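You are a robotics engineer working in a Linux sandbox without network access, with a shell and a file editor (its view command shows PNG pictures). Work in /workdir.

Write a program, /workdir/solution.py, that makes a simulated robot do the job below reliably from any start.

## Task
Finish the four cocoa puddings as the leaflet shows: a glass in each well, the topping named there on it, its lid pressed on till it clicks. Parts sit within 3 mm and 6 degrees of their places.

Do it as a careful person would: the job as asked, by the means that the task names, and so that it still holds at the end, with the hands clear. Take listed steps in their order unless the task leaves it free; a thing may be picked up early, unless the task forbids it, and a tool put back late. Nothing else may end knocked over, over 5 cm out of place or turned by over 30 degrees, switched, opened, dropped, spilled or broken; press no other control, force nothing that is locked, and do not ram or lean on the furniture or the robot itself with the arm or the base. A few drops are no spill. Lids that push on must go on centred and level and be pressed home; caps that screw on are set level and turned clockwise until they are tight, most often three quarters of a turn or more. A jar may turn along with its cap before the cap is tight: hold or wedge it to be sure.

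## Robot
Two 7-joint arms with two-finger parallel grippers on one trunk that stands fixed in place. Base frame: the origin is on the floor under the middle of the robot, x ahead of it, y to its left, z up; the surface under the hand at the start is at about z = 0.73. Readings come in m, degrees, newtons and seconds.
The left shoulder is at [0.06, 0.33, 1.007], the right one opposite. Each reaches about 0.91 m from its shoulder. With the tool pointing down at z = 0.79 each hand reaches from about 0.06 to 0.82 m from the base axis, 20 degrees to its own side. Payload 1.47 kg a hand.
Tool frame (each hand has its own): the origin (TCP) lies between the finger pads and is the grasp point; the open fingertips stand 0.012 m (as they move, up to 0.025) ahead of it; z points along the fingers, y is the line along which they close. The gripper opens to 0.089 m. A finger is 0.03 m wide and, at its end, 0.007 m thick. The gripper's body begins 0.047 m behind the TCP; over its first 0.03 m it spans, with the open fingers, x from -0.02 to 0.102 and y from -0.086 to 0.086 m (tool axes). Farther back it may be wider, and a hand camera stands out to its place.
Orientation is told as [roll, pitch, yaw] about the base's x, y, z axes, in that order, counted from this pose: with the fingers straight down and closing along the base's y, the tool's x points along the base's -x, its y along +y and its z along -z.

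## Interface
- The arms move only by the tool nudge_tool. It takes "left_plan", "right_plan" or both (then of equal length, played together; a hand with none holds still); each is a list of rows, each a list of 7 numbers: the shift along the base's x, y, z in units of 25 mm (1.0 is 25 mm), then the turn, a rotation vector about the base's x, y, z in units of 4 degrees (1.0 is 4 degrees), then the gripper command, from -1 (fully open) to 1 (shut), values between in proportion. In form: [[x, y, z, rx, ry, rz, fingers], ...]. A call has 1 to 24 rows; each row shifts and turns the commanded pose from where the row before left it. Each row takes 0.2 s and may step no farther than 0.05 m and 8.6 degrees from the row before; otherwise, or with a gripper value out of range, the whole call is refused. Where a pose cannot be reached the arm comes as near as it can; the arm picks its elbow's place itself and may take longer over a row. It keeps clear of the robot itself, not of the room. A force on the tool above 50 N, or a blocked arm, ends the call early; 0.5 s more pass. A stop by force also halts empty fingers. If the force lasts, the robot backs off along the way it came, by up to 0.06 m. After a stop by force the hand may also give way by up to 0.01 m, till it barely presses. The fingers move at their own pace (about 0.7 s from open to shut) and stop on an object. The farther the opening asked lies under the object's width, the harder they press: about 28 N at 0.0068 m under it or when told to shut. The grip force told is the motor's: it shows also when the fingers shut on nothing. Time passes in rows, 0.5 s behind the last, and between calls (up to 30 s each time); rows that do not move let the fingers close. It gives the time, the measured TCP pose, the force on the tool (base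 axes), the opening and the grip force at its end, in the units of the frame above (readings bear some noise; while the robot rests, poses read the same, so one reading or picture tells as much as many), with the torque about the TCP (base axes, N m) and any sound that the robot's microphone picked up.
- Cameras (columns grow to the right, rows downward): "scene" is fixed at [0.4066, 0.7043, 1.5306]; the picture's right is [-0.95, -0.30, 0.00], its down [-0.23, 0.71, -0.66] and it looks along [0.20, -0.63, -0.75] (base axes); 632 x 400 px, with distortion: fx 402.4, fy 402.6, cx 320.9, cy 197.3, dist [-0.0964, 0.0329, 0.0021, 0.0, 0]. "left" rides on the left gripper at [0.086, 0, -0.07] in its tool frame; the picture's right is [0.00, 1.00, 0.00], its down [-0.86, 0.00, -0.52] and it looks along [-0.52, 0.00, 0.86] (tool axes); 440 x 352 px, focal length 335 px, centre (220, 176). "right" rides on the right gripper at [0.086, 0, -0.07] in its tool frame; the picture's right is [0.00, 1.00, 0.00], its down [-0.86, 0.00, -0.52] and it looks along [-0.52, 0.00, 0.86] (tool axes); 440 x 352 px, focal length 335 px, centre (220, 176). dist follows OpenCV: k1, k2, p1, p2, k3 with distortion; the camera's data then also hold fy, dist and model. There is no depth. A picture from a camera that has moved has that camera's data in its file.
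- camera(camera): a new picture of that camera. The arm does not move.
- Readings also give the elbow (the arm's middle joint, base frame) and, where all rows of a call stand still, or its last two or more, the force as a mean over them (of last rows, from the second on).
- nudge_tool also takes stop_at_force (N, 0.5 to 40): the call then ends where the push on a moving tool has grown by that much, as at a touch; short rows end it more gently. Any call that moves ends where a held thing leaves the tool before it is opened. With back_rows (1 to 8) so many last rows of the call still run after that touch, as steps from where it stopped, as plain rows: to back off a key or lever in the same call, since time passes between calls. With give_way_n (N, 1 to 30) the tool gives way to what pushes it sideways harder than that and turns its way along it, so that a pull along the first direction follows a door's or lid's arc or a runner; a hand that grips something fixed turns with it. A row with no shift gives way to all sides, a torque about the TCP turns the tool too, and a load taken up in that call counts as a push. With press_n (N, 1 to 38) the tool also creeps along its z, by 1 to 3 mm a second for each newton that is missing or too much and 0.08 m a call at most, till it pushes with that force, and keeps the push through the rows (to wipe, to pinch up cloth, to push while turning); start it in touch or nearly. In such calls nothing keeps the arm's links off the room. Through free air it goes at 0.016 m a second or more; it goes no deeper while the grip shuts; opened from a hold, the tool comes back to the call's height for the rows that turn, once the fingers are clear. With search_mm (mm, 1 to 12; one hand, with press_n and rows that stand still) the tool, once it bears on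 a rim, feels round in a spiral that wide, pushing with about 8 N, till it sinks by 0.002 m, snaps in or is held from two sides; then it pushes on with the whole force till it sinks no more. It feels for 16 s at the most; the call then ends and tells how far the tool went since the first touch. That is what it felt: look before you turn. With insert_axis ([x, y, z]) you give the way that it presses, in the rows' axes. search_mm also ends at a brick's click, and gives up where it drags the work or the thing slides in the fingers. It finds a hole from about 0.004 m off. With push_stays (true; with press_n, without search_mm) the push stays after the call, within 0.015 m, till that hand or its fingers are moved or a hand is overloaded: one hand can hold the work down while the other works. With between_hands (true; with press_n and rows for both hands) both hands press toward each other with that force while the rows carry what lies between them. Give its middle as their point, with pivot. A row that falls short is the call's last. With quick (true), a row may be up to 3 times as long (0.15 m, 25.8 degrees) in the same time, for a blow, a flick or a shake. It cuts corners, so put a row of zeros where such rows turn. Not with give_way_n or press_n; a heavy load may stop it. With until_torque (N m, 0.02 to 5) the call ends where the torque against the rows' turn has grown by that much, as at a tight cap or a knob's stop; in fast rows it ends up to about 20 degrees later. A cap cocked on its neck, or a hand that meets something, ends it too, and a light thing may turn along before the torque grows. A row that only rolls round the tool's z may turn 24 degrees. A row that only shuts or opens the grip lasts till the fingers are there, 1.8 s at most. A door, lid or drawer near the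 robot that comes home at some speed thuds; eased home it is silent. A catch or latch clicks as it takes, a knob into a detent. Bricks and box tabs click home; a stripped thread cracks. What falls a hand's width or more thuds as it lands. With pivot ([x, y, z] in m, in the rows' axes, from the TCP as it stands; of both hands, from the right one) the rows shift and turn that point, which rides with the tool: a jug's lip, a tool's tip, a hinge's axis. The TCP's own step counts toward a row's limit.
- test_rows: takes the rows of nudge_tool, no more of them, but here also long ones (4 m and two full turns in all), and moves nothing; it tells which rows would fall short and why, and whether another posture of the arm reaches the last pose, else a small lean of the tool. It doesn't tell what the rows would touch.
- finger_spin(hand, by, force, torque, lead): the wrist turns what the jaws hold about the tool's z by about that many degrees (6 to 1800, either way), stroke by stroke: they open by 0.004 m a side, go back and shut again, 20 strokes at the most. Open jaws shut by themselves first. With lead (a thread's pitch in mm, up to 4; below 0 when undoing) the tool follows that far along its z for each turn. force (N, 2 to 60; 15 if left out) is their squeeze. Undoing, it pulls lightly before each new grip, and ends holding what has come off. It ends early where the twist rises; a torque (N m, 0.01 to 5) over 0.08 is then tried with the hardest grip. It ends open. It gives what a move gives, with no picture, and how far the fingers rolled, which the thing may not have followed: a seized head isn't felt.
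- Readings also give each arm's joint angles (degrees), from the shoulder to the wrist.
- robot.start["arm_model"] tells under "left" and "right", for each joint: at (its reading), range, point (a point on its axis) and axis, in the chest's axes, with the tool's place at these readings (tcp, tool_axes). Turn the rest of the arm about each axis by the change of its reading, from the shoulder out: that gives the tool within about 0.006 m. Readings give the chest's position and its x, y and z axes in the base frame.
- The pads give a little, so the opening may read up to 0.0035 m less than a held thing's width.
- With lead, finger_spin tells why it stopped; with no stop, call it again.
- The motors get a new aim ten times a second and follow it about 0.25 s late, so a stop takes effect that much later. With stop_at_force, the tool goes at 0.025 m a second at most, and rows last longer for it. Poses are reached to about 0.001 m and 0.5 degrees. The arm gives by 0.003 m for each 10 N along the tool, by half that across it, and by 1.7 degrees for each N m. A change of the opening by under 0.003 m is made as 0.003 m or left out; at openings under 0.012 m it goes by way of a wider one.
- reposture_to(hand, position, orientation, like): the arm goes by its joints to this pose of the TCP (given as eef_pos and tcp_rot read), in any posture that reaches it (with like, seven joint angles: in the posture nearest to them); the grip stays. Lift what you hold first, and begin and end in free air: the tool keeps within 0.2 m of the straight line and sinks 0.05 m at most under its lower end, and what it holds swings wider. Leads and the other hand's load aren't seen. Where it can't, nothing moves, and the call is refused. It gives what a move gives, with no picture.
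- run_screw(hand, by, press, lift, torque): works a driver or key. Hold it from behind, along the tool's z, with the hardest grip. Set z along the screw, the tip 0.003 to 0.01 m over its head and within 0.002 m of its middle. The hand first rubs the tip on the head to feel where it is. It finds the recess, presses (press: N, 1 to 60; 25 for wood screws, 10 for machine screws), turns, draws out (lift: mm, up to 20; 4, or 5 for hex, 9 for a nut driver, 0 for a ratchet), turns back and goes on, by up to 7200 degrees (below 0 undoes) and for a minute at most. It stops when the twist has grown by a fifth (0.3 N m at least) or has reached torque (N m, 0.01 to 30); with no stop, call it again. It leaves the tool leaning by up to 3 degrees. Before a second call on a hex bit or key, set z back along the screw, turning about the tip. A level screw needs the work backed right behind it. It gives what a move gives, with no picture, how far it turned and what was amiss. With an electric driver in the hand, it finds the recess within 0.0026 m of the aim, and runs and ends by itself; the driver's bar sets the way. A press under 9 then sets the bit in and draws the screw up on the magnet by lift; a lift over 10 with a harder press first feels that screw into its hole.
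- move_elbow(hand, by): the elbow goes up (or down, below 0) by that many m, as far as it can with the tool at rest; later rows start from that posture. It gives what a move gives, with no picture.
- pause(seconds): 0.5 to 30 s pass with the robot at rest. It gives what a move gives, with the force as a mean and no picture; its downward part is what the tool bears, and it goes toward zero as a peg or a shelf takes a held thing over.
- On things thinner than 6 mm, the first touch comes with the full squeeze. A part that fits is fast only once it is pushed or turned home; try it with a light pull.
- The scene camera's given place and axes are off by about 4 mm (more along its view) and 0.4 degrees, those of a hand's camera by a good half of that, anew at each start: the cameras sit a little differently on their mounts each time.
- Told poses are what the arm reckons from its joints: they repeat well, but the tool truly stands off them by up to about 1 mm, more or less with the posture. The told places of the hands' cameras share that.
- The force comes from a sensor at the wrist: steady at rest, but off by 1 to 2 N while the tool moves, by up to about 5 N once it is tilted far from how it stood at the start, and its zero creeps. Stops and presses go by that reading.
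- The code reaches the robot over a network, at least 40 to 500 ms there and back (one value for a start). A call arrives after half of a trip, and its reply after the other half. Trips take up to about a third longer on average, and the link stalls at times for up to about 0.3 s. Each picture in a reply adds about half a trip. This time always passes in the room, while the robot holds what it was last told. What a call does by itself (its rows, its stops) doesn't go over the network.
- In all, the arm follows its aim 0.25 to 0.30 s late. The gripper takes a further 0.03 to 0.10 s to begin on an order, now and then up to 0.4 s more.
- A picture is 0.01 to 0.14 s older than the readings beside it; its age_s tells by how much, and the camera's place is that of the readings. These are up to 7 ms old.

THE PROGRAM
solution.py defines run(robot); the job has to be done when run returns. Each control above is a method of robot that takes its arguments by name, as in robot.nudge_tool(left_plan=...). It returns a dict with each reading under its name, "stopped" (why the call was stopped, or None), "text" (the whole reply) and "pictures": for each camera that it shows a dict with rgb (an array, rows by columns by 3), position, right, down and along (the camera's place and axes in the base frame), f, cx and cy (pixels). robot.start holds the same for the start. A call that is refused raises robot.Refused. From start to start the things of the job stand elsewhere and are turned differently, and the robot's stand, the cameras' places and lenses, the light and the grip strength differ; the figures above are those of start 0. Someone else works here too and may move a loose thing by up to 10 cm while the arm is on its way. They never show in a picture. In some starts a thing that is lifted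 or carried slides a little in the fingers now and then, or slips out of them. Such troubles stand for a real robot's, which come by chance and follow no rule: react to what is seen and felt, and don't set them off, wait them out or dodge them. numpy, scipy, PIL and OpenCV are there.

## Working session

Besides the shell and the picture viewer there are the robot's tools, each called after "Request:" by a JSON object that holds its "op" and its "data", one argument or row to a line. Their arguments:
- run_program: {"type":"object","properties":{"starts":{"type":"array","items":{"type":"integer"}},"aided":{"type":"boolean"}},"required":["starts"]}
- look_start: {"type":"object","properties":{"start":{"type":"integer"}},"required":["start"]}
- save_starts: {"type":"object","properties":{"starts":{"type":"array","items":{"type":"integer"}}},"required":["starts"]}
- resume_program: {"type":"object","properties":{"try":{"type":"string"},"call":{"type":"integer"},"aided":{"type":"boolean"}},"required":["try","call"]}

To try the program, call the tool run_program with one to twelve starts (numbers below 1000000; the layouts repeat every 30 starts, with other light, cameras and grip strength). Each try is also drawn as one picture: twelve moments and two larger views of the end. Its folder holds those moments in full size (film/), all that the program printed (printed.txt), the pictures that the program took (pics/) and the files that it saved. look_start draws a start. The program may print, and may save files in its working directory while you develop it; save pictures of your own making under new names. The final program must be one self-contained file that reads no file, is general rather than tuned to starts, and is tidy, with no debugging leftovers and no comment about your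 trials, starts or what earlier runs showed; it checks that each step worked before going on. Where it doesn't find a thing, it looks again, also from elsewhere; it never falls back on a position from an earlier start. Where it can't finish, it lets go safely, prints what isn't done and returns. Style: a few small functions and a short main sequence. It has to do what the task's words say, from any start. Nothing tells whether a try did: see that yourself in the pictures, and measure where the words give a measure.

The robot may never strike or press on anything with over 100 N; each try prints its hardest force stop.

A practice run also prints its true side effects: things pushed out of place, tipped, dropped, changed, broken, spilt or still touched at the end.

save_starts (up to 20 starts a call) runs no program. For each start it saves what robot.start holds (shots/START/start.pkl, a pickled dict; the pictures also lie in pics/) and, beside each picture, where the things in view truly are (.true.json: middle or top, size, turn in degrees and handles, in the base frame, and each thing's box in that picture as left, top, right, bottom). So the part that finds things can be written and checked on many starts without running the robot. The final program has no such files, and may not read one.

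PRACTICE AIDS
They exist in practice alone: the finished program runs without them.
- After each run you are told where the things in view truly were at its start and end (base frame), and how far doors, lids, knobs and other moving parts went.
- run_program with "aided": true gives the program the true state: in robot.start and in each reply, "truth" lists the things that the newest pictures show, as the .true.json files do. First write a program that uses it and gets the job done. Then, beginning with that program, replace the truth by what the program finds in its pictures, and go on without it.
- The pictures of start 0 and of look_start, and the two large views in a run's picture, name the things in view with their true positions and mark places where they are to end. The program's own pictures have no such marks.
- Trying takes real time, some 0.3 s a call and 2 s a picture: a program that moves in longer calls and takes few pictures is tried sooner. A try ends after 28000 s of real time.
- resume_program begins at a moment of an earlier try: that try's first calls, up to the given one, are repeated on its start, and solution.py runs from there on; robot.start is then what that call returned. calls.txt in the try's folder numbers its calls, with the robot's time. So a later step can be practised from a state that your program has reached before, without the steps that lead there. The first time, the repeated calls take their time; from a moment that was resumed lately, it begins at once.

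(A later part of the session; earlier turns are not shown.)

```bash
cd /workdir; cat runs/016_start133/dev.txt | cut -c1-170
```

```text
SURVEY#0 12 [  0.665   0.013 270.204] lid:666,-200 lid:768,-200 lid:668,-306 lid:766,-332 gla:700,258 gla:730,176 gla:618,264 gla:644,184 str:642,-388 mac:504,-222 mer:79
  staging meringue cost 5.7 way [350.     25.     -0.012   0.001] tilt 25
== glass well 1 t=42.0 call 26
 inspect#12 l [0.731 0.175 0.74 ] lean 0 round 0.28 mis [np.float64(0.39), np.float64(0.42)] err [-0.2 -1.   0. ] T0
  MOVE call 35 cost 1.4 left [-30  25   0] -> [-30  25   0] at [ 0.72 -0.03  0.79] hold [ 0. -5.]
  refit#15 d [-0.3  0.2] mis 0.87 n25 err [-0.5 -0.8  0. ] T0
  creep True miss [-0.2  0.9 -0. ]
  gripped 51.5 27.0N q [  4  41   9  99   9  17 -29]
  carried foot z 0.819 51.5 26.7N
  block d [-1.  -0.1] share 0.56 err [-0.7 -1.6] held err [-1.1 -0.   2.1] T0
   [60] nudge_tool stopped in row 3 (left hand): TOUCH; the commanded pose now   [-1.3, 2.8, -1.8] 
  creep False miss [-0.1  0.4  8.8]
  let go foot [ 0.722 -0.03   0.749] lean 1 F [-1.3  2.8 -1.8] q [26 51  3 78 -3 26 -1]
 inspect#17 r [ 0.724 -0.03   0.74 ] lean 0 round 0.49 mis [np.float64(0.42), np.float64(0.41)] err [-0.1 -1.2  0. ] T0
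  block d [2.2 0.8] share 0.57 err [ 1.5 -0.8] 
  OFFSET 1.0 [-0.7 -0.7  0. ]
== glass well 0 t=150.6 call 73
 inspect#20 l [0.647 0.183 0.74 ] lean 0 round 0.37 mis [np.float64(0.15), np.float64(0.13)] err [-0.4 -1.2  0. ] T0
  MOVE call 83 cost 1.0 left [-30  15   0] -> [-20  15   0] at [0.72 0.06 0.79] hold [ 4. -5.]
  refit#23 d [-0.3  0.5] mis 0.13 n23 err [-0.7 -0.7  0. ] T0
  creep True miss [-0.1 -0.2 -0.2]
  gripped 51.9 26.9N q [ -2  31  15 113  -6  23 -14]
  carried foot z 0.774 51.9 27.2N
  block d [-2.2 -0.9] share 0.42 err [-0.7 -1.7] held err [ 0.3 -0.2 -0.2] T0
   [106] nudge_tool stopped in row 3 (left hand): TOUCH; the commanded pose now   [-0.4, -0.2, -2.0] 
  creep False miss [ 0.2  0.8 12.4]
   [107] nudge_tool stopped in row 10 (left hand): it sank and bears again, or i  [-0.3, 0.4, 0.2] SEARCH
  let go foot [0.723 0.058 0.74 ] lean 1 F [-0.3  0.4  0.2] q [ 15  48   9  81 -11  35   8]
 inspect#25 l [0.722 0.055 0.741] lean 2 round 0.44 mis [np.float64(0.52), np.float64(0.5)] err [-0.7 -2.4  0.8] T0
  block d [0.5 0.6] share 0.64 err [-0.2 -1.1] 
  OFFSET 2.9 [-0.6 -2.7  0.9]
  staging glass cost 0.9 way [340.     20.      0.      0.005] tilt 20
  MOVE call 120 cost 0.9 left [-19  21  -2] -> [-40  20   0] at [0.47 0.   0.78] hold [-0. -5.]
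  refit#28 d [-0.1  0.2] mis 0.35 n21 err [-0.9 -2.2  0.8] T0
  creep True miss [ 0.3  0.6 -0.1]
  gripped 52.3 27.2N q [23 46 -1 86  4 27  0]
  carried foot z 0.776 51.9 26.9N
   [139] nudge_tool stopped in row 16 (left hand): TOUCH; the commanded pose now  [-0.1, -0.3, -1.9] 
  let go foot [ 0.471 -0.     0.732] lean 0 F [-0.1 -0.3 -1.9] q [ 35  20   3 135  -4   6   2]
 inspect#29 l [0.702 0.26  0.74 ] lean 0 round 0.34 mis [np.float64(0.25), np.float64(1.35)] err [-0.4 -1.2  0. ] T0
  MOVE call 152 cost 0.8 left [-10  20   0] -> [-20  20   0] at [0.72 0.06 0.79] hold [ 0. -5.]
  refit#32 d [0.1 0.4] mis 0.61 n21 err [-0.4 -0.9  0. ] T0
  creep True miss [ 0.6 -0.  -0.2]
  gripped 51.5 26.8N q [ 16  35 -10 106  18  20 -17]
  carried foot z 0.775 51.5 27.1N
  block d [-0.2 -0.4] share 0.44 err [-0.4 -1.5] held err [ 0.4 -0.4  1.1] T0
   [176] nudge_tool stopped in row 2 (left hand): TOUCH; the commanded pose now   [0.5, 0.5, -2.3] 
  creep False miss [0.1 0.6 8. ]
  let go foot [0.723 0.058 0.748] lean 0 F [ 0.5  0.5 -2.3] q [30 46 -9 86 11 29 -4]
 inspect#34 l [0.722 0.058 0.74 ] lean 0 round 0.41 mis [np.float64(0.44), np.float64(0.5)] err [-0.5 -1.2  0. ] T0
  block d [0.4 0.1] share 0.69 err [-0.  -1.4] 
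  OFFSET 0.4 [-0.4 -0.   0. ]
== glass well 3 t=371.8 call 188
 inspect#37 l [ 0.471 -0.001  0.73 ] lean 0 round 0.28 mis [np.float64(0.2), np.float64(0.21)] err [-0.1 -1.3  0. ] T0
  MOVE call 197 cost 0.5 right [40  5  0] -> [30  5  0] at [ 0.63 -0.03  0.79] hold [-0. -5.]
!! Trying again: the glass does not show where it is looked for [call 205]
SURVEY#41 10 [  0.665   0.014 270.248] lid:666,-200 lid:768,-200 lid:766,-332 lid:668,-304 gla:618,264 gla:502,78 str:642,-386 mac:504,-222 mer:792,-82 tru:562,-322
== glass well 3 t=455.6 call 235
 inspect#53 l [0.5   0.084 0.73 ] lean 0 round 0.29 mis [np.float64(0.19), np.float64(0.27)] err [ 0.  -1.8  0. ] T0
  MOVE call 244 cost 0.5 right [40  5  0] -> [30  5  0] at [ 0.63 -0.03  0.79] hold [-0. -5.]
  refit#56 d [1.  1.3] mis 0.18 n21 err [ 1.  -0.5  0. ] T0
  creep True miss [ 0.2  0.4 -0.8]
  gripped 51.1 27.5N q [ 27  38  19 100 -18  40  15]
  carried foot z 0.775 51.1 27.7N
  block d [0.4 0.7] share 0.47 err [ 0.7 -0.8] held err [ 0.9 -0.3 -0.5] T0
   [272] nudge_tool stopped in row 2 (right hand): TOUCH; the commanded pose now  [-0.2, 1.0, -1.8] 
  creep False miss [-0.1 -0.2  0.3]
  let go foot [ 0.63 -0.03  0.74] lean 0 F [-0.2  1.  -1.8] q [ 16  43  15  88 -14  46   6]
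 inspect#58 r [ 0.63  -0.031  0.74 ] lean 0 round 0.47 mis [np.float64(0.32), np.float64(0.3)] err [-0.2 -0.7  0. ] T0
  block d [-0.1 -0.1] share 0.77 err [ 0.6 -0.8] 
  OFFSET 0.7 [ 0.  -0.7  0. ]
== glass well 2 t=567.3 call 285
 inspect#61 l [0.62  0.263 0.74 ] lean 0 round 0.38 mis [np.float64(0.15), np.float64(0.14)] err [-0.7 -1.3  0. ] T0
  MOVE call 295 cost 0.5 left [-10   0   0] -> [-30   0   0] at [0.63 0.06 0.79] hold [ 0. -5.]
  refit#64 d [-0.1  0.3] mis 0.09 n21 err [-0.7 -1.   0. ] T0
  creep True miss [-0.2 -0.1  0.1]
  gripped 51.5 27.4N q [  6  30   0 106   0  44  -4]
  carried foot z 0.820 51.5 26.8N
  block d [-1.3 -0.7] share 0.47 err [-0.7 -1.5] held err [ 0.1  0.2 -0. ] T0
   [318] nudge_tool stopped in row 3 (left hand): TOUCH; the commanded pose now   [0.4, 0.3, -1.6] 
  creep False miss [ 0.3  0.5 13.2]
   [319] nudge_tool stopped in row 10 (left hand): it sank and bears again, or i  [0.1, 0.3, 0.7] SEARCH
  let go foot [0.629 0.058 0.74 ] lean 0 F [0.1 0.3 0.7] q [20 42  8 86 -6 52 -2]
 inspect#66 l [0.628 0.057 0.74 ] lean 0 round 0.32 mis [np.float64(0.47), np.float64(0.42)] err [-0.9 -1.2  0. ] T0
  block d [0.2 0.2] share 0.80 err [-0.5 -1.3] 
  OFFSET 0.8 [-0.2 -0.7  0. ]
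== meringue well 1 t=660.8 call 332
 inspect#69 r [ 0.793 -0.085  0.745] lean 123 round 0.96 mis [np.float64(0.22)] err [-0.1 -1.3  0.8] T122
  staging meringue cost 77.4 way [ 240.    -105.      -0.012    0.001] tilt -25
  MOVE call 342 cost 77.4 right [-80  20  28] -> [ 60 -25   0] at [0.42 0.04 0.76] hold [-12.  -1.]
  refit#72 d [-0.2 -1. ] mis 0.26 n36 err [-0.3 -2.3  0.8] T122
  creep True miss [0.3 0.3 0.9]
  gripped 24.2 1.0N q [ 57  82 -64  65  53  40  84]
  carried foot z 0.838 24.2 1.5N
  let go foot [0.414 0.025 0.745] lean 80 F [-0.2 -0.3 -0.2] q [ 79  53 -43  87  26  78 -29]
 inspect#73 r [0.408 0.015 0.745] lean 124 round 0.86 mis [np.float64(0.22)] err [ 1.1 -0.7 -0. ] T122
  staging meringue cost 6.0 way [240.    105.     -0.004   0.001] tilt 65
  MOVE call 379 cost 6.0 left [-124  -19    3] -> [-40  65   0] at [ 0.55 -0.15  0.77] hold [-4. -1.]
  refit#76 d [-1.  -0.7] mis 0.13 n36 err [ 0.1 -1.4 -0. ] T122
  creep True miss [-0.2 -0.7  0.9]
  gripped 24.2 0.6N q [ 56  23  -6 125 -27  39 -52]
  let go foot [ 0.568 -0.158  0.749] lean 40 F [ 0.1 -0.7 -0.3] q [ 64  61 -24 109   3 -51  22]
 inspect#77 r [ 0.567 -0.158  0.74 ] lean 0 round 1.00 mis [np.float64(0.21)] err [ 0.2 -1.  -0.1] T0
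  MOVE call 418 cost 3.2 left [-40  30   0] -> [-30  30   0] at [ 0.72 -0.03  0.83] hold [-12.  -1.]
  refit#80 d [-0.8 -0.7] mis 0.22 n36 err [-0.6 -1.7 -0.1] T0
  creep True miss [-1.1 -0.2  0.8]
  gripped 23.0 1.5N q [ 30  47  14  95 -43  12  37]
  carried foot z 0.828 23.0 1.8N
  block d [0.2 0.1] share 0.70 err [-0.3 -1.2] held err [ 0.1  0.3 -0.8] T1
  creep True miss [-0.5  0.2 -0.1]
  let go foot [ 0.722 -0.03   0.794] lean 0 F [-0.1 -0.5  0.6] q [ 11  50  22  81 -33  23  19]
 inspect#82 r [ 0.722 -0.03   0.794] lean 0 round 0.99 mis [np.float64(0.26)] err [ 1.  -0.3 -0.1] T0
  block d [1.3 0.6] share 0.50 err [ 1.  -0.7] 
  OFFSET 2.4 [-2.2 -0.9  0. ]
== strawberry well 0 t=940.8 call 465
 inspect#85 r [ 0.641 -0.387  0.73 ] lean 0 round 0.98 mis [np.float64(0.33)] err [ 0.4 -0.7 -0.2] T0
  MOVE call 474 cost 8.8 right [-90  25   0] -> [30 25  0] at [0.72 0.06 0.83] hold [-12.  -1.]
  refit#88 d [-0.4 -0.1] mis 0.21 n36 err [ 0.  -0.7 -0.2] T0
  creep True miss [-0.2 -0.4  0.1]
  gripped 25.7 0.7N q [ 39  49 -44 100  10  43  89]
  carried foot z 0.829 25.7 0.4N
  block d [-0.1  0. ] share 0.68 err [ 1.  -0.6] held err [ 0.7 -0.4 -0.7] T0
  creep True miss [-0.7 -0.4 -0.1]
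  let go foot [0.723 0.058 0.794] lean 0 F [0.2 0.5 0. ] q [35 54 -7 70  9 32 -4]
 inspect#90 l [0.722 0.057 0.794] lean 0 round 0.65 mis [np.float64(0.44)] err [ 0.3 -1.2 -0.2] T0
  block d [-0.9 -0.8] share 0.57 err [ 0.  -1.4] 
  OFFSET 1.1 [-0.5 -1.   0. ]
== truffle well 3 t=1043.5 call 515
 inspect#93 r [ 0.561 -0.321  0.74 ] lean 0 round 0.91 mis [np.float64(0.12)] err [ 0.4 -1.  -0.1] T0
  MOVE call 525 cost 3.0 right [ 0 20  0] -> [30 20  0] at [ 0.63 -0.03  0.83] hold [-12.  -1.]
  refit#96 d [0.7 0.1] mis 0.14 n36 err [ 1.1 -0.9 -0.1] T0
  creep True miss [-0.3  0.4  0.4]
  gripped 26.1 1.7N q [ 14  19 -10 137  20   4 -14]
  carried foot z 0.828 26.1 0.9N
  block d [0.9 0.6] share 0.68 err [ 0.9 -0.9] held err [ 1.3  0.8 -0.5] T0
  creep True miss [-0.3  0.7  0.2]
  let go foot [ 0.63  -0.029  0.794] lean 0 F [-0.7  0.   1.2] q [ 33  32  -6 104   8  24  -8]
 inspect#98 r [ 0.629 -0.031  0.794] lean 0 round 0.77 mis [np.float64(0.6)] err [ 0.4 -0.6 -0.1] T0
  block d [-0.3  0. ] share 0.74 err [ 0.6 -0.9] 
  OFFSET 0.7 [-0.5 -0.5  0. ]
== macaron well 2 t=1142.2 call 564
 inspect#101 r [ 0.512 -0.222  0.737] lean 41 round 0.71 mis [np.float64(0.18)] err [ 0.4 -0.8 -0.3] T40
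  staging macaron cost 1.1 way [  0.    -25.      0.      0.005] tilt -20
  MOVE call 573 cost 1.1 right [ 0 16  0] -> [ 40 -20   0] at [0.46 0.   0.76] hold [-0. -5.]
  refit#104 d [0.5 0.2] mis 0.06 n36 err [ 0.9 -0.6 -0.3] T40
  creep True miss [ 0.   0.2 -0. ]
  gripped 29.6 1.7N q [ 24  14 -11 145 -11   5  25]
  carried foot z 0.775 29.6 1.3N
  let go foot [ 0.45  -0.     0.731] lean 5 F [ 0.  -0.9  0.5] q [36 40  6 94 -4 66  3]
 inspect#105 r [ 0.45  -0.001  0.73 ] lean 0 round 0.85 mis [np.float64(0.05)] err [ 0.3 -1.2 -0.2] T0
  MOVE call 606 cost 0.8 left [-40   0   0] -> [-30   0   0] at [0.63 0.06 0.83] hold [ 0. -2.]
  refit#108 d [-1.1 -0.3] mis 0.06 n36 err [-0.9 -1.5 -0.2] T0
  creep True miss [-0.1  0.4 -0.2]
  gripped 28.9 1.9N q [ 23  27  18 118 -13  36  10]
  carried foot z 0.829 28.9 2.1N
  block d [-1.3 -0.2] share 0.55 err [-0.7 -1.1] held err [ 0.3 -0.6 -0.9] T0
  creep True miss [-0.7 -0.1  0.1]
  let go foot [0.627 0.058 0.794] lean 0 F [ 0.4  0.1 -0.1] q [ 16  40  13  84 -10  57   2]
 inspect#110 l [0.627 0.057 0.794] lean 0 round 0.87 mis [np.float64(0.21)] err [ 0.4 -1.4 -0.2] T0
  block d [ 0.3 -0.4] share 0.77 err [-0.4 -1.4] 
  OFFSET 1.3 [-1.1 -0.8  0. ]
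== lid well 1 t=1315.5 call 649
 inspect#113 r [ 0.765 -0.198  0.74 ] lean 0 round 0.79 mis [np.float64(0.16)] err [ 0.5 -0.3  0. ] T0
  MOVE call 659 cost 1.4 right [10 20  0] -> [20 20  0] at [ 0.72 -0.03  0.83] hold [-8. -3.]
  refit#116 d [ 0.6 -0.2] mis 0.10 n36 err [ 1.1 -0.6  0. ] T0
  creep True miss [0.2 0.9 0.1]
  gripped 48.0 14.3N q [12 50 -1 83  1 27  0]
  carried foot z 0.833 48.0 13.9N
  block d [1. 1.] share 0.58 err [ 0.6 -0.4] held err [ 1.  -0.5  0.4] T1
  creep True miss [ 0.1 -0.4  0.1]
   [685] nudge_tool  snap [-9.2, -5.4, 25.4] 
  let go foot [ 0.727 -0.028  0.792] lean 1 F [-9.2 -5.4 25.4] q [24 47  1 79 -4 34  8]
== lid well 0 t=1396.3 call 687
 inspect#118 r [ 0.666 -0.198  0.74 ] lean 0 round 0.91 mis [np.float64(0.4)] err [ 0.7 -0.4  0. ] T0
  MOVE call 698 cost 2.4 right [10 30  0] -> [30 30  0] at [0.72 0.06 0.83] hold [-12.  -3.]
  refit#121 d [0.3 0. ] mis 0.06 n36 err [ 1.  -0.4  0. ] T0
  creep True miss [ 0.  -0.1 -0.7]
  gripped 48.4 12.4N q [  1  35   6 115 -49   1  44]
  carried foot z 0.835 48.4 13.0N
  block d [ 0.3 -0.5] share 0.66 err [ 1.  -0.9] held err [ 0.6 -0.5  0.1] T0
  creep True miss [-0.1  0.3  0.2]
   [724] nudge_tool  snap [-8.6, -5.5, 25.7] 
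  let go foot [0.727 0.061 0.793] lean 1 F [-8.6 -5.5 25.7] q [ 11  56  27  74 -41  27  23]
== lid well 3 t=1473.9 call 726
 inspect#123 r [ 0.666 -0.303  0.74 ] lean 0 round 0.86 mis [np.float64(0.4)] err [ 0.7 -0.5  0. ] T0
  MOVE call 737 cost 0.6 right [0 0 0] -> [30  0  0] at [ 0.63 -0.03  0.83] hold [ 0. -5.]
  refit#126 d [ 0.4 -0.1] mis 0.10 n36 err [ 1.1 -0.6  0. ] T0
  creep True miss [-0.   0.3 -0.1]
  gripped 48.8 16.3N q [ 2 40  0 93  0 47  3]
  carried foot z 0.834 48.8 16.2N
  block d [-0.4 -0.1] share 0.46 err [ 0.6 -1.1] held err [1.6 0.1 0.2] T0
  creep True miss [0.  0.1 0.5]
   [763] nudge_tool  snap [-8.1, -4.7, 26.2] 
  let go foot [ 0.632 -0.029  0.793] lean 1 F [-8.1 -4.7 26.2] q [21 43 10 79 -8 58  2]
== lid well 2 t=1553.5 call 765
 inspect#128 r [ 0.764 -0.331  0.74 ] lean 0 round 0.65 mis [np.float64(0.31)] err [ 0.3 -1.1  0. ] T0
  MOVE call 776 cost 1.2 right [ 0 15  0] -> [30 15  0] at [0.63 0.06 0.83] hold [-8. -2.]
  refit#131 d [0.7 0.1] mis 0.15 n36 err [ 1. -1.  0.] T0
  creep True miss [-0.  -0.4 -0.2]
  gripped 48.0 12.4N q [ 0 50 -1 80  1 35 -1]
  carried foot z 0.844 48.0 12.5N
  block d [0.1 0.1] share 0.55 err [ 0.7 -1. ] held err [ 0.3 -0.4 -0.2] T0
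  creep True miss [ 0.4  0.1 -0.1]
   [802] nudge_tool  snap [-8.6, -5.8, 25.5] 
  let go foot [0.632 0.06  0.793] lean 1 F [-8.6 -5.8 25.5] q [ 28  42   8  85 -10  38  10]
calls 808 pictures 133 cpu 68
```

View /workdir/runs/016_start133/film.png

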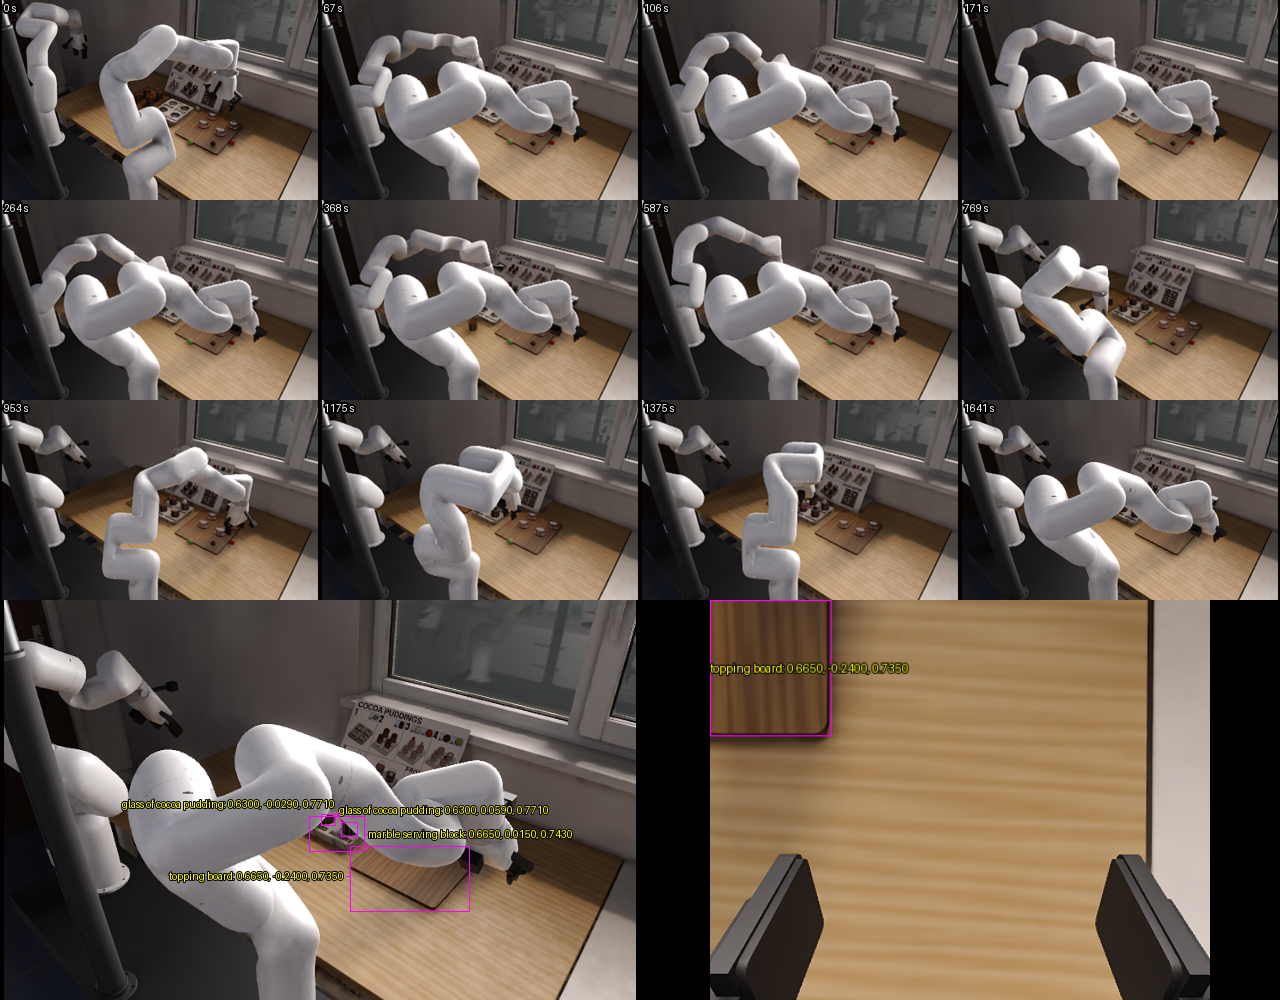

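```bash
cd /workdir && for s in 123 137 120; do echo "#### $s"; grep -E "^==|MOVE|refit|held err|OFFSET|!!|SEARCH|SLIP|staging|creep False" runs/016_start$s/dev.txt | sed -E 's/ at \[.*hold/ hold/; s/ call [0-9]+//; s/nudge_tool.*SEARCH/SEARCH/; s/share [0-9.]+ //; s/mis [0-9.]+ n[0-9]+ //' | awk '/^==/{printf "\n"} {printf "%s |", $0}' | tr -s ' ' ; echo; done
```

```text
#### 123
 staging truffle cost 1.1 way [330. 10. 0. 0.003] tilt 10 |
== glass well 1 t=34.6 | MOVE cost 0.5 left [0 5 0] -> [-20 5 0] hold [-0. -5.] | refit#15 d [0.2 0.3] err [-0.9 0.5 0. ] T0 | block d [-1.4 -0.3] err [-0.8 0.2] held err [-0.2 0.1 -0.1] T0 | OFFSET 1.4 [-1.4 -0. 0. ] |
== glass well 0 t=127.4 | MOVE cost 0.5 left [0 0 0] -> [-10 0 0] hold [ 0. -5.] | refit#23 d [-0.8 0.1] err [-2. 0.2 0. ] T0 | block d [-0.9 0.1] err [-0.7 0.5] held err [-2. 1.3 0.2] T0 | OFFSET 0.2 [-0.2 -0.1 0. ] |
== glass well 3 t=205.2 | MOVE cost 0.5 left [10 0 0] -> [-20 0 0] hold [ 0. -5.] | refit#31 d [-0.2 0.1] err [-1.5 0.1 0. ] T0 | block d [-0.9 -0.1] err [-1. 0.7] held err [-1.4 0.3 -0.4] T1 | OFFSET 0.8 [-0.5 0.7 0. ] |
== glass well 2 t=282.0 | MOVE cost 0.5 left [10 0 0] -> [-10 0 0] hold [ 0. -5.] | refit#39 d [-0.2 0. ] err [-1.4 0.4 0. ] T0 | block d [0.5 0.4] err [0.1 0.5] held err [-1.3 0.8 0.2] T0 | creep False miss [ 0.5 -0.2 13. ] | [200] SEARCH | OFFSET 0.4 [0. 0.4 0. ] |
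== meringue well 1 t=362.6 | MOVE cost 3.3 left [-40 30 0] -> [-20 30 0] hold [-12. -1.] | refit#47 d [ 0.1 -0.1] err [-0.2 0.1 -0.1] T0 | block d [ 0.7 -0.3] err [0.2 0.4] held err [-0.3 -1. 0.6] T0 | OFFSET 0.8 [-0.8 0. 0. ] |
== strawberry well 0 t=451.5 | staging strawberry cost 9.2 way [170. 110. -0.004 0.001] tilt 65 | MOVE cost 9.2 right [172 -32 -1] -> [40 65 0] hold [-4. -1.] | refit#55 d [ 3.2 -0.2] err [ 1.8 -0.2 -1.2] T139 | MOVE cost 4.3 left [ 0 20 0] -> [-10 20 0] hold [-12. -1.] | refit#59 d [ 0.2 -0.4] err [-0.9 -0.3 -0.2] T0 | block d [-0.4 -0. ] err [-0.4 0.3] held err [-0.7 0.1 -0.9] T0 | OFFSET 1.6 [-1.3 -0.9 0. ] |
== truffle well 3 t=610.6 | MOVE cost 3.0 right [40 30 0] -> [40 30 0] hold [-12. -2.] | refit#67 d [ 0.8 -0.4] err [ 0. -0.3 -0.1] T0 | block d [ 0.9 -1. ] err [ 0.6 -0.3] held err [-0.7 -0.4 0. ] T1 | OFFSET 0.3 [ 0.2 -0.1 0. ] |
== macaron well 2 t=701.5 | MOVE cost 2.9 right [20 25 0] -> [50 25 0] hold [-12. -1.] | refit#75 d [0. 0.1] err [-0.3 -1. -0.2] T0 | block d [ 0.9 -0.8] err [ 0.6 -0.6] held err [-0.2 -0.8 -0.3] T0 | OFFSET 1.3 [ 0.6 -1.1 0. ] |
== lid well 1 t=795.0 |!! Trying again: no lid is seen where it is looked for [call 464] |
== lid well 1 t=852.0 | MOVE cost 0.8 left [-30 5 0] -> [-20 5 0] hold [ 0. -2.] | refit#98 d [-0.7 0.1] err [-0. -0.8 0. ] T0 | block d [-0.9 0. ] err [-0.4 0.4] held err [ 0. -0.2 0.5] T0 |
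== lid well 0 t=932.1 | MOVE cost 1.0 left [-50 10 0] -> [-10 10 0] hold [-4. -2.] | refit#103 d [-0.5 -0.1] err [-0.5 -0.4 0. ] T0 | block d [0.5 0. ] err [0.1 0.5] held err [-0. -0.5 0.7] T0 | creep False miss [-0.2 0. 0.1] |
== lid well 3 t=1009.2 | MOVE cost 1.0 right [10 10 0] -> [40 10 0] hold [-4. -2.] | refit#108 d [-0.8 0.1] err [-0.2 -0.7 0. ] T0 | block d [ 0.3 -0.7] err [ 0.3 -0.3] held err [ 0.1 -2.1 0.7] T0 |
== lid well 2 t=1084.9 | staging lid cost 2.0 way [ 0. 35. -0.012 0.003] tilt 35 | MOVE cost 2.0 right [-2 21 4] -> [20 35 0] hold [-12. -2.] | refit#113 d [ 0.6 -0.1] err [ 0.9 -1.1 1.5] T12 | MOVE cost 1.2 left [-30 15 0] -> [-10 15 0] hold [-8. -2.] | refit#117 d [-0.2 0.2] err [-0.7 -0.4 0. ] T0 | block d [-0.7 0.8] err [-0.4 0.5] held err [-1.1 0.2 0.3] T0 |
#### 137
 staging strawberry cost 1.2 way [30. 0. 0. 0.003] tilt 0 | staging meringue cost 3.4 way [ 0. 25. -0.012 0.001] tilt 25 |
== glass well 1 t=32.2 | MOVE cost 0.6 left [ 0 10 0] -> [-20 10 0] hold [-0. -5.] | refit#15 d [-0.6 0.2] err [ 0.4 -1.6 0. ] T0 | block d [-0.6 -0.5] err [ 0.3 -1.5] held err [ 0.1 -0.3 0.6] T0 | creep False miss [ 0.1 -0. 13.4] | [59] SEARCH | OFFSET 0.8 [-0.8 -0.2 0. ] |
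== glass well 0 t=121.2 | MOVE cost 0.7 left [30 5 0] -> [-10 5 0] hold [-0. -5.] | refit#23 d [-0.1 -0.4] err [ 0.6 -1.7 0. ] T0 | block d [-1.3 -0.2] err [-0.3 -1.2] held err [ 0. -0.2 0.3] T0 | creep False miss [-0.3 0.2 12.9] | [105] SEARCH | OFFSET 1.7 [-1.7 0.5 0. ] |
== glass well 3 t=197.8 | MOVE cost 0.5 left [0 0 0] -> [-30 0 0] hold [ 0. -5.] | refit#31 d [-0.7 0. ] err [-0.4 -0.6 0. ] T0 | block d [-0.6 0.2] err [ 0.2 -0.7] held err [-0.5 -0.9 0.6] T0 | creep False miss [ 0. -0.5 12.8] | [150] SEARCH | OFFSET 1.2 [-1.2 0.3 0. ] |
== glass well 2 t=271.5 | MOVE cost 0.5 left [0 0 0] -> [-20 0 0] hold [ 0. -5.] | refit#39 d [-0.4 0.1] err [ 0.1 -1.3 0. ] T0 | block d [-0.5 -0.1] err [-0.1 -1.3] held err [-0.6 0.3 26.6] T0 | creep False miss [-0.4 0.2 27.3] | [193] SEARCH | OFFSET 1.6 [-1.3 1. 0. ] |
== meringue well 1 t=358.9 | MOVE cost 8.0 left [ 0 25 0] -> [-20 25 0] hold [-12. -1.] | refit#47 d [ 0.2 -0.2] err [ 0.8 -1.1 -0.1] T0 | block d [ 0.6 -0.2] err [ 1.1 -1.4] held err [ 0.7 -0.4 -0.8] T0 | OFFSET 1.6 [ 0.2 -1.6 0. ] |
== strawberry well 0 t=444.2 | MOVE cost 4.3 left [-40 20 0] -> [-10 20 0] hold [-12. -1.] | refit#55 d [-0.3 -0.9] err [ 0.5 -1.2 -0.2] T0 | block d [-0.4 -0.4] err [ 0.4 -1.2] held err [ 1.2 -0.4 -1.2] T0 | OFFSET 1.8 [-0.6 -1.7 0. ] |
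== truffle well 3 t=532.0 | MOVE cost 4.4 left [-70 40 0] -> [-30 40 0] hold [-12. -2.] | refit#63 d [ 0. -0.9] err [ 0.6 -1.4 -0.1] T0 | block d [ 0.5 -0.3] err [ 1.1 -1.6] held err [ 1.4 -1. -0.5] T0 | OFFSET 1.2 [-0.4 -1.2 0. ] |
== macaron well 2 t=625.2 | staging macaron cost 1.9 way [300. 35. -0.004 0.005] tilt 30 | MOVE cost 1.9 right [-66 -1 19] -> [40 30 0] hold [-4. -5.] | refit#71 d [0.3 0.2] err [ 0.4 -0.9 -0.6] T40 | MOVE cost 0.8 left [-50 0 0] -> [-20 0 0] hold [ 0. -2.] | refit#75 d [-1.9 1.6] err [-1.7 0.9 -0.2] T0 | block d [-0.1 0.1] err [ 0.5 -1.1] held err [-1. -0.2 0.1] T1 | OFFSET 3.8 [ 3.1 -2.1 0. ] | MOVE cost 0.8 left [-20 0 0] -> [-20 0 0] hold [ 0. -2.] | refit#80 d [0.1 0.1] err [ 0.5 -1.3 -0.2] T0 | block d [-0.2 -0.4] err [ 0.2 -1.6] held err [ 1.1 -0.3 -0.6] T0 | OFFSET 1.3 [-0.4 -1.2 0. ] |
== lid well 1 t=832.5 | MOVE cost 1.9 right [20 20 0] -> [30 20 0] hold [-8. -3.] | refit#88 d [ 0.4 -0.1] err [ 0.8 -0.3 0. ] T0 | block d [-0.4 0.3] err [ 0.2 -0.8] held err [ 0.2 -0.1 0.9] T0 |
== lid well 0 t=900.2 | MOVE cost 1.2 left [-40 15 0] -> [-10 15 0] hold [-8. -2.] | refit#93 d [-0.3 -1. ] err [ 0.9 -2. 0. ] T0 | block d [ 0.4 -0.7] err [ 0.6 -1.5] held err [ 1.8 -1.2 0.5] T0 |
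== lid well 3 t=967.5 | MOVE cost 0.8 right [10 5 0] -> [40 5 0] hold [ 0. -2.] | refit#98 d [ 0.4 -0.4] err [ 1.3 -0.5 0. ] T0 | block d [-0.3 0.7] err [ 0.3 -0.8] held err [0.5 0.2 0.8] T1 |
== lid well 2 t=1036.5 | MOVE cost 2.3 right [20 30 0] -> [40 30 0] hold [-12. -3.] | refit#103 d [0.4 0. ] err [ 0.6 -0.3 0. ] T0 | block d [-1. 1.] err [-0.7 0.1] held err [ 0.4 -0.7 0.6] T0 |
#### 120

== glass well 3 t=41.7 | MOVE cost 0.6 left [ 0 10 0] -> [-20 10 0] hold [-0. -5.] | refit#15 d [-1. 0.4] err [-0.8 1.7 0. ] T0 | block d [-0.3 0.5] err [0.2 2.5] held err [-0.2 2.2 0.5] T1 | creep False miss [-0. -0.3 11.6] | [59] SEARCH | OFFSET 0.6 [-0.4 0.4 0. ] |
== glass well 1 t=148.4 | MOVE cost 0.5 left [0 5 0] -> [-10 5 0] hold [-0. -5.] | refit#23 d [-0.7 0.4] err [-0.5 1.8 0. ] T0 | block d [-0.5 0.5] err [0.1 2.2] held err [-0.1 1.3 -0.1] T1 | OFFSET 0.7 [-0.5 0.5 0. ] |
== glass well 2 t=246.1 | MOVE cost 0.5 left [10 0 0] -> [-20 0 0] hold [ 0. -5.] | refit#31 d [-1.3 0.1] err [-1.3 1.2 0. ] T0 | block d [-0.5 0.7] err [0.3 2.4] held err [ 0.1 1. -0.2] T0 | OFFSET 0.6 [0.6 0.2 0. ] |
== glass well 0 t=337.9 | MOVE cost 0.5 left [10 0 0] -> [-10 0 0] hold [ 0. -5.] | refit#39 d [-1.5 0.1] err [-1.6 1.4 0. ] T0 | block d [-0.2 0.5] err [0.2 2.4] held err [-1.1 1.4 -0.1] T0 | creep False miss [-0. -0.2 12.8] | [198] SEARCH | OFFSET 0.6 [ 0.6 -0.3 0. ] |
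== meringue well 1 t=434.3 | MOVE cost 3.9 left [-50 35 0] -> [-10 35 0] hold [-12. -1.] | refit#47 d [1.1 3.2] err [ 1.9 1.8 -0.1] T0 | block d [-0.4 0.5] err [0.2 2.6] held err [0.6 1.5 0.4] T1 | OFFSET 0.7 [-0.7 -0. 0. ] |
== strawberry well 0 t=550.9 | MOVE cost 4.1 left [-30 30 0] -> [-10 30 0] hold [-12. -3.] | refit#55 d [0.4 0.5] err [ 1.5 1.7 -0.2] T0 | block d [-0.5 1.1] err [0.2 2.9] held err [ 1.1 1.9 -0.8] T0 | OFFSET 0.7 [-0.3 0.7 0. ] |
== truffle well 3 t=654.1 | MOVE cost 3.8 right [20 40 0] -> [40 40 0] hold [-12. -2.] | refit#63 d [0.4 0.5] err [ 1.3 -1.4 -0.1] T0 | block d [ 0.2 -4. ] err [ 0.8 -2. ] held err [ 1.3 -0.2 -1.8] T1 | OFFSET 2.9 [ 0.1 -2.9 0. ] | MOVE cost 7.7 left [-70 20 0] -> [-20 20 0] hold [-12. -1.] | refit#68 d [0.1 0.2] err [ 0.7 1.5 -0.1] T0 | block d [-0.3 0.9] err [0.2 2.5] held err [1.1 2.1 0.1] T1 | OFFSET 1.3 [0.3 1.2 0. ] |
== macaron well 2 t=842.1 | staging macaron cost 1.3 way [ 0. 50. -0.004 0.005] tilt 45 | MOVE cost 1.3 right [-4 26 6] -> [40 45 0] hold [-4. -5.] |!! Trying again: the macaron does not show where it is looked for [call 431] |
== macaron well 2 t=932.1 | MOVE cost 2.9 right [10 25 0] -> [40 25 0] hold [-12. -1.] | refit#92 d [ 0.1 -0. ] err [ 0.4 -1.1 -0.2] T0 | block d [-0.1 -3.6] err [ 0.6 -1.6] held err [ 1.5 -0.6 -0.1] T1 | OFFSET 2.1 [ 0.2 -2.1 0. ] | MOVE cost 0.8 left [-20 0 0] -> [-20 0 0] hold [ 0. -2.] | refit#97 d [0.1 0.3] err [ 0.9 1.7 -0.2] T0 | block d [-0.3 0. ] err [0.2 2.1] held err [ 0.8 0.9 -0.2] T0 | OFFSET 0.3 [0.1 0.3 0. ] |
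== lid well 3 t=1120.3 | MOVE cost 2.2 left [-30 25 0] -> [-20 25 0] hold [-12. -3.] | refit#105 d [0.6 2.9] err [1.2 1.9 0. ] T0 | block d [-0.3 0.6] err [0.1 2.5] held err [ 0.6 1.6 -0.1] T1 |
== lid well 1 t=1211.5 | MOVE cost 0.8 left [-40 5 0] -> [-10 5 0] hold [-0. -2.] | refit#110 d [0.7 2.8] err [1.5 1.3 0. ] T0 | block d [ 0.3 -0. ] err [0.4 2.5] held err [1. 0.8 0.2] T0 |
== lid well 2 t=1300.1 | MOVE cost 1.2 left [-50 15 0] -> [-20 15 0] hold [-8. -2.] | refit#115 d [0.6 2.2] err [2.3 1.9 0. ] T0 | block d [-0.1 0. ] err [0.2 2.5] held err [0.1 1.7 0.2] T0 |
== lid well 0 t=1390.9 | staging lid cost 1.4 way [10. 0. 0. 0.005] tilt 0 | MOVE cost 1.4 right [10 3 10] -> [60 0 0] hold [-0. -5.] | refit#120 d [ 0.3 -0.1] err [ 0.5 -1.4 -0. ] T11 | MOVE cost 0.6 left [0 0 0] -> [-10 0 0] hold [ 0. -5.] | refit#124 d [-0.3 0.4] err [1.3 1.3 0. ] T0 | block d [ 0.1 -0.1] err [0.3 2.4] held err [0.9 1.3 0.7] T1 | creep False miss [ 0.3 -0. -0.4] |
```

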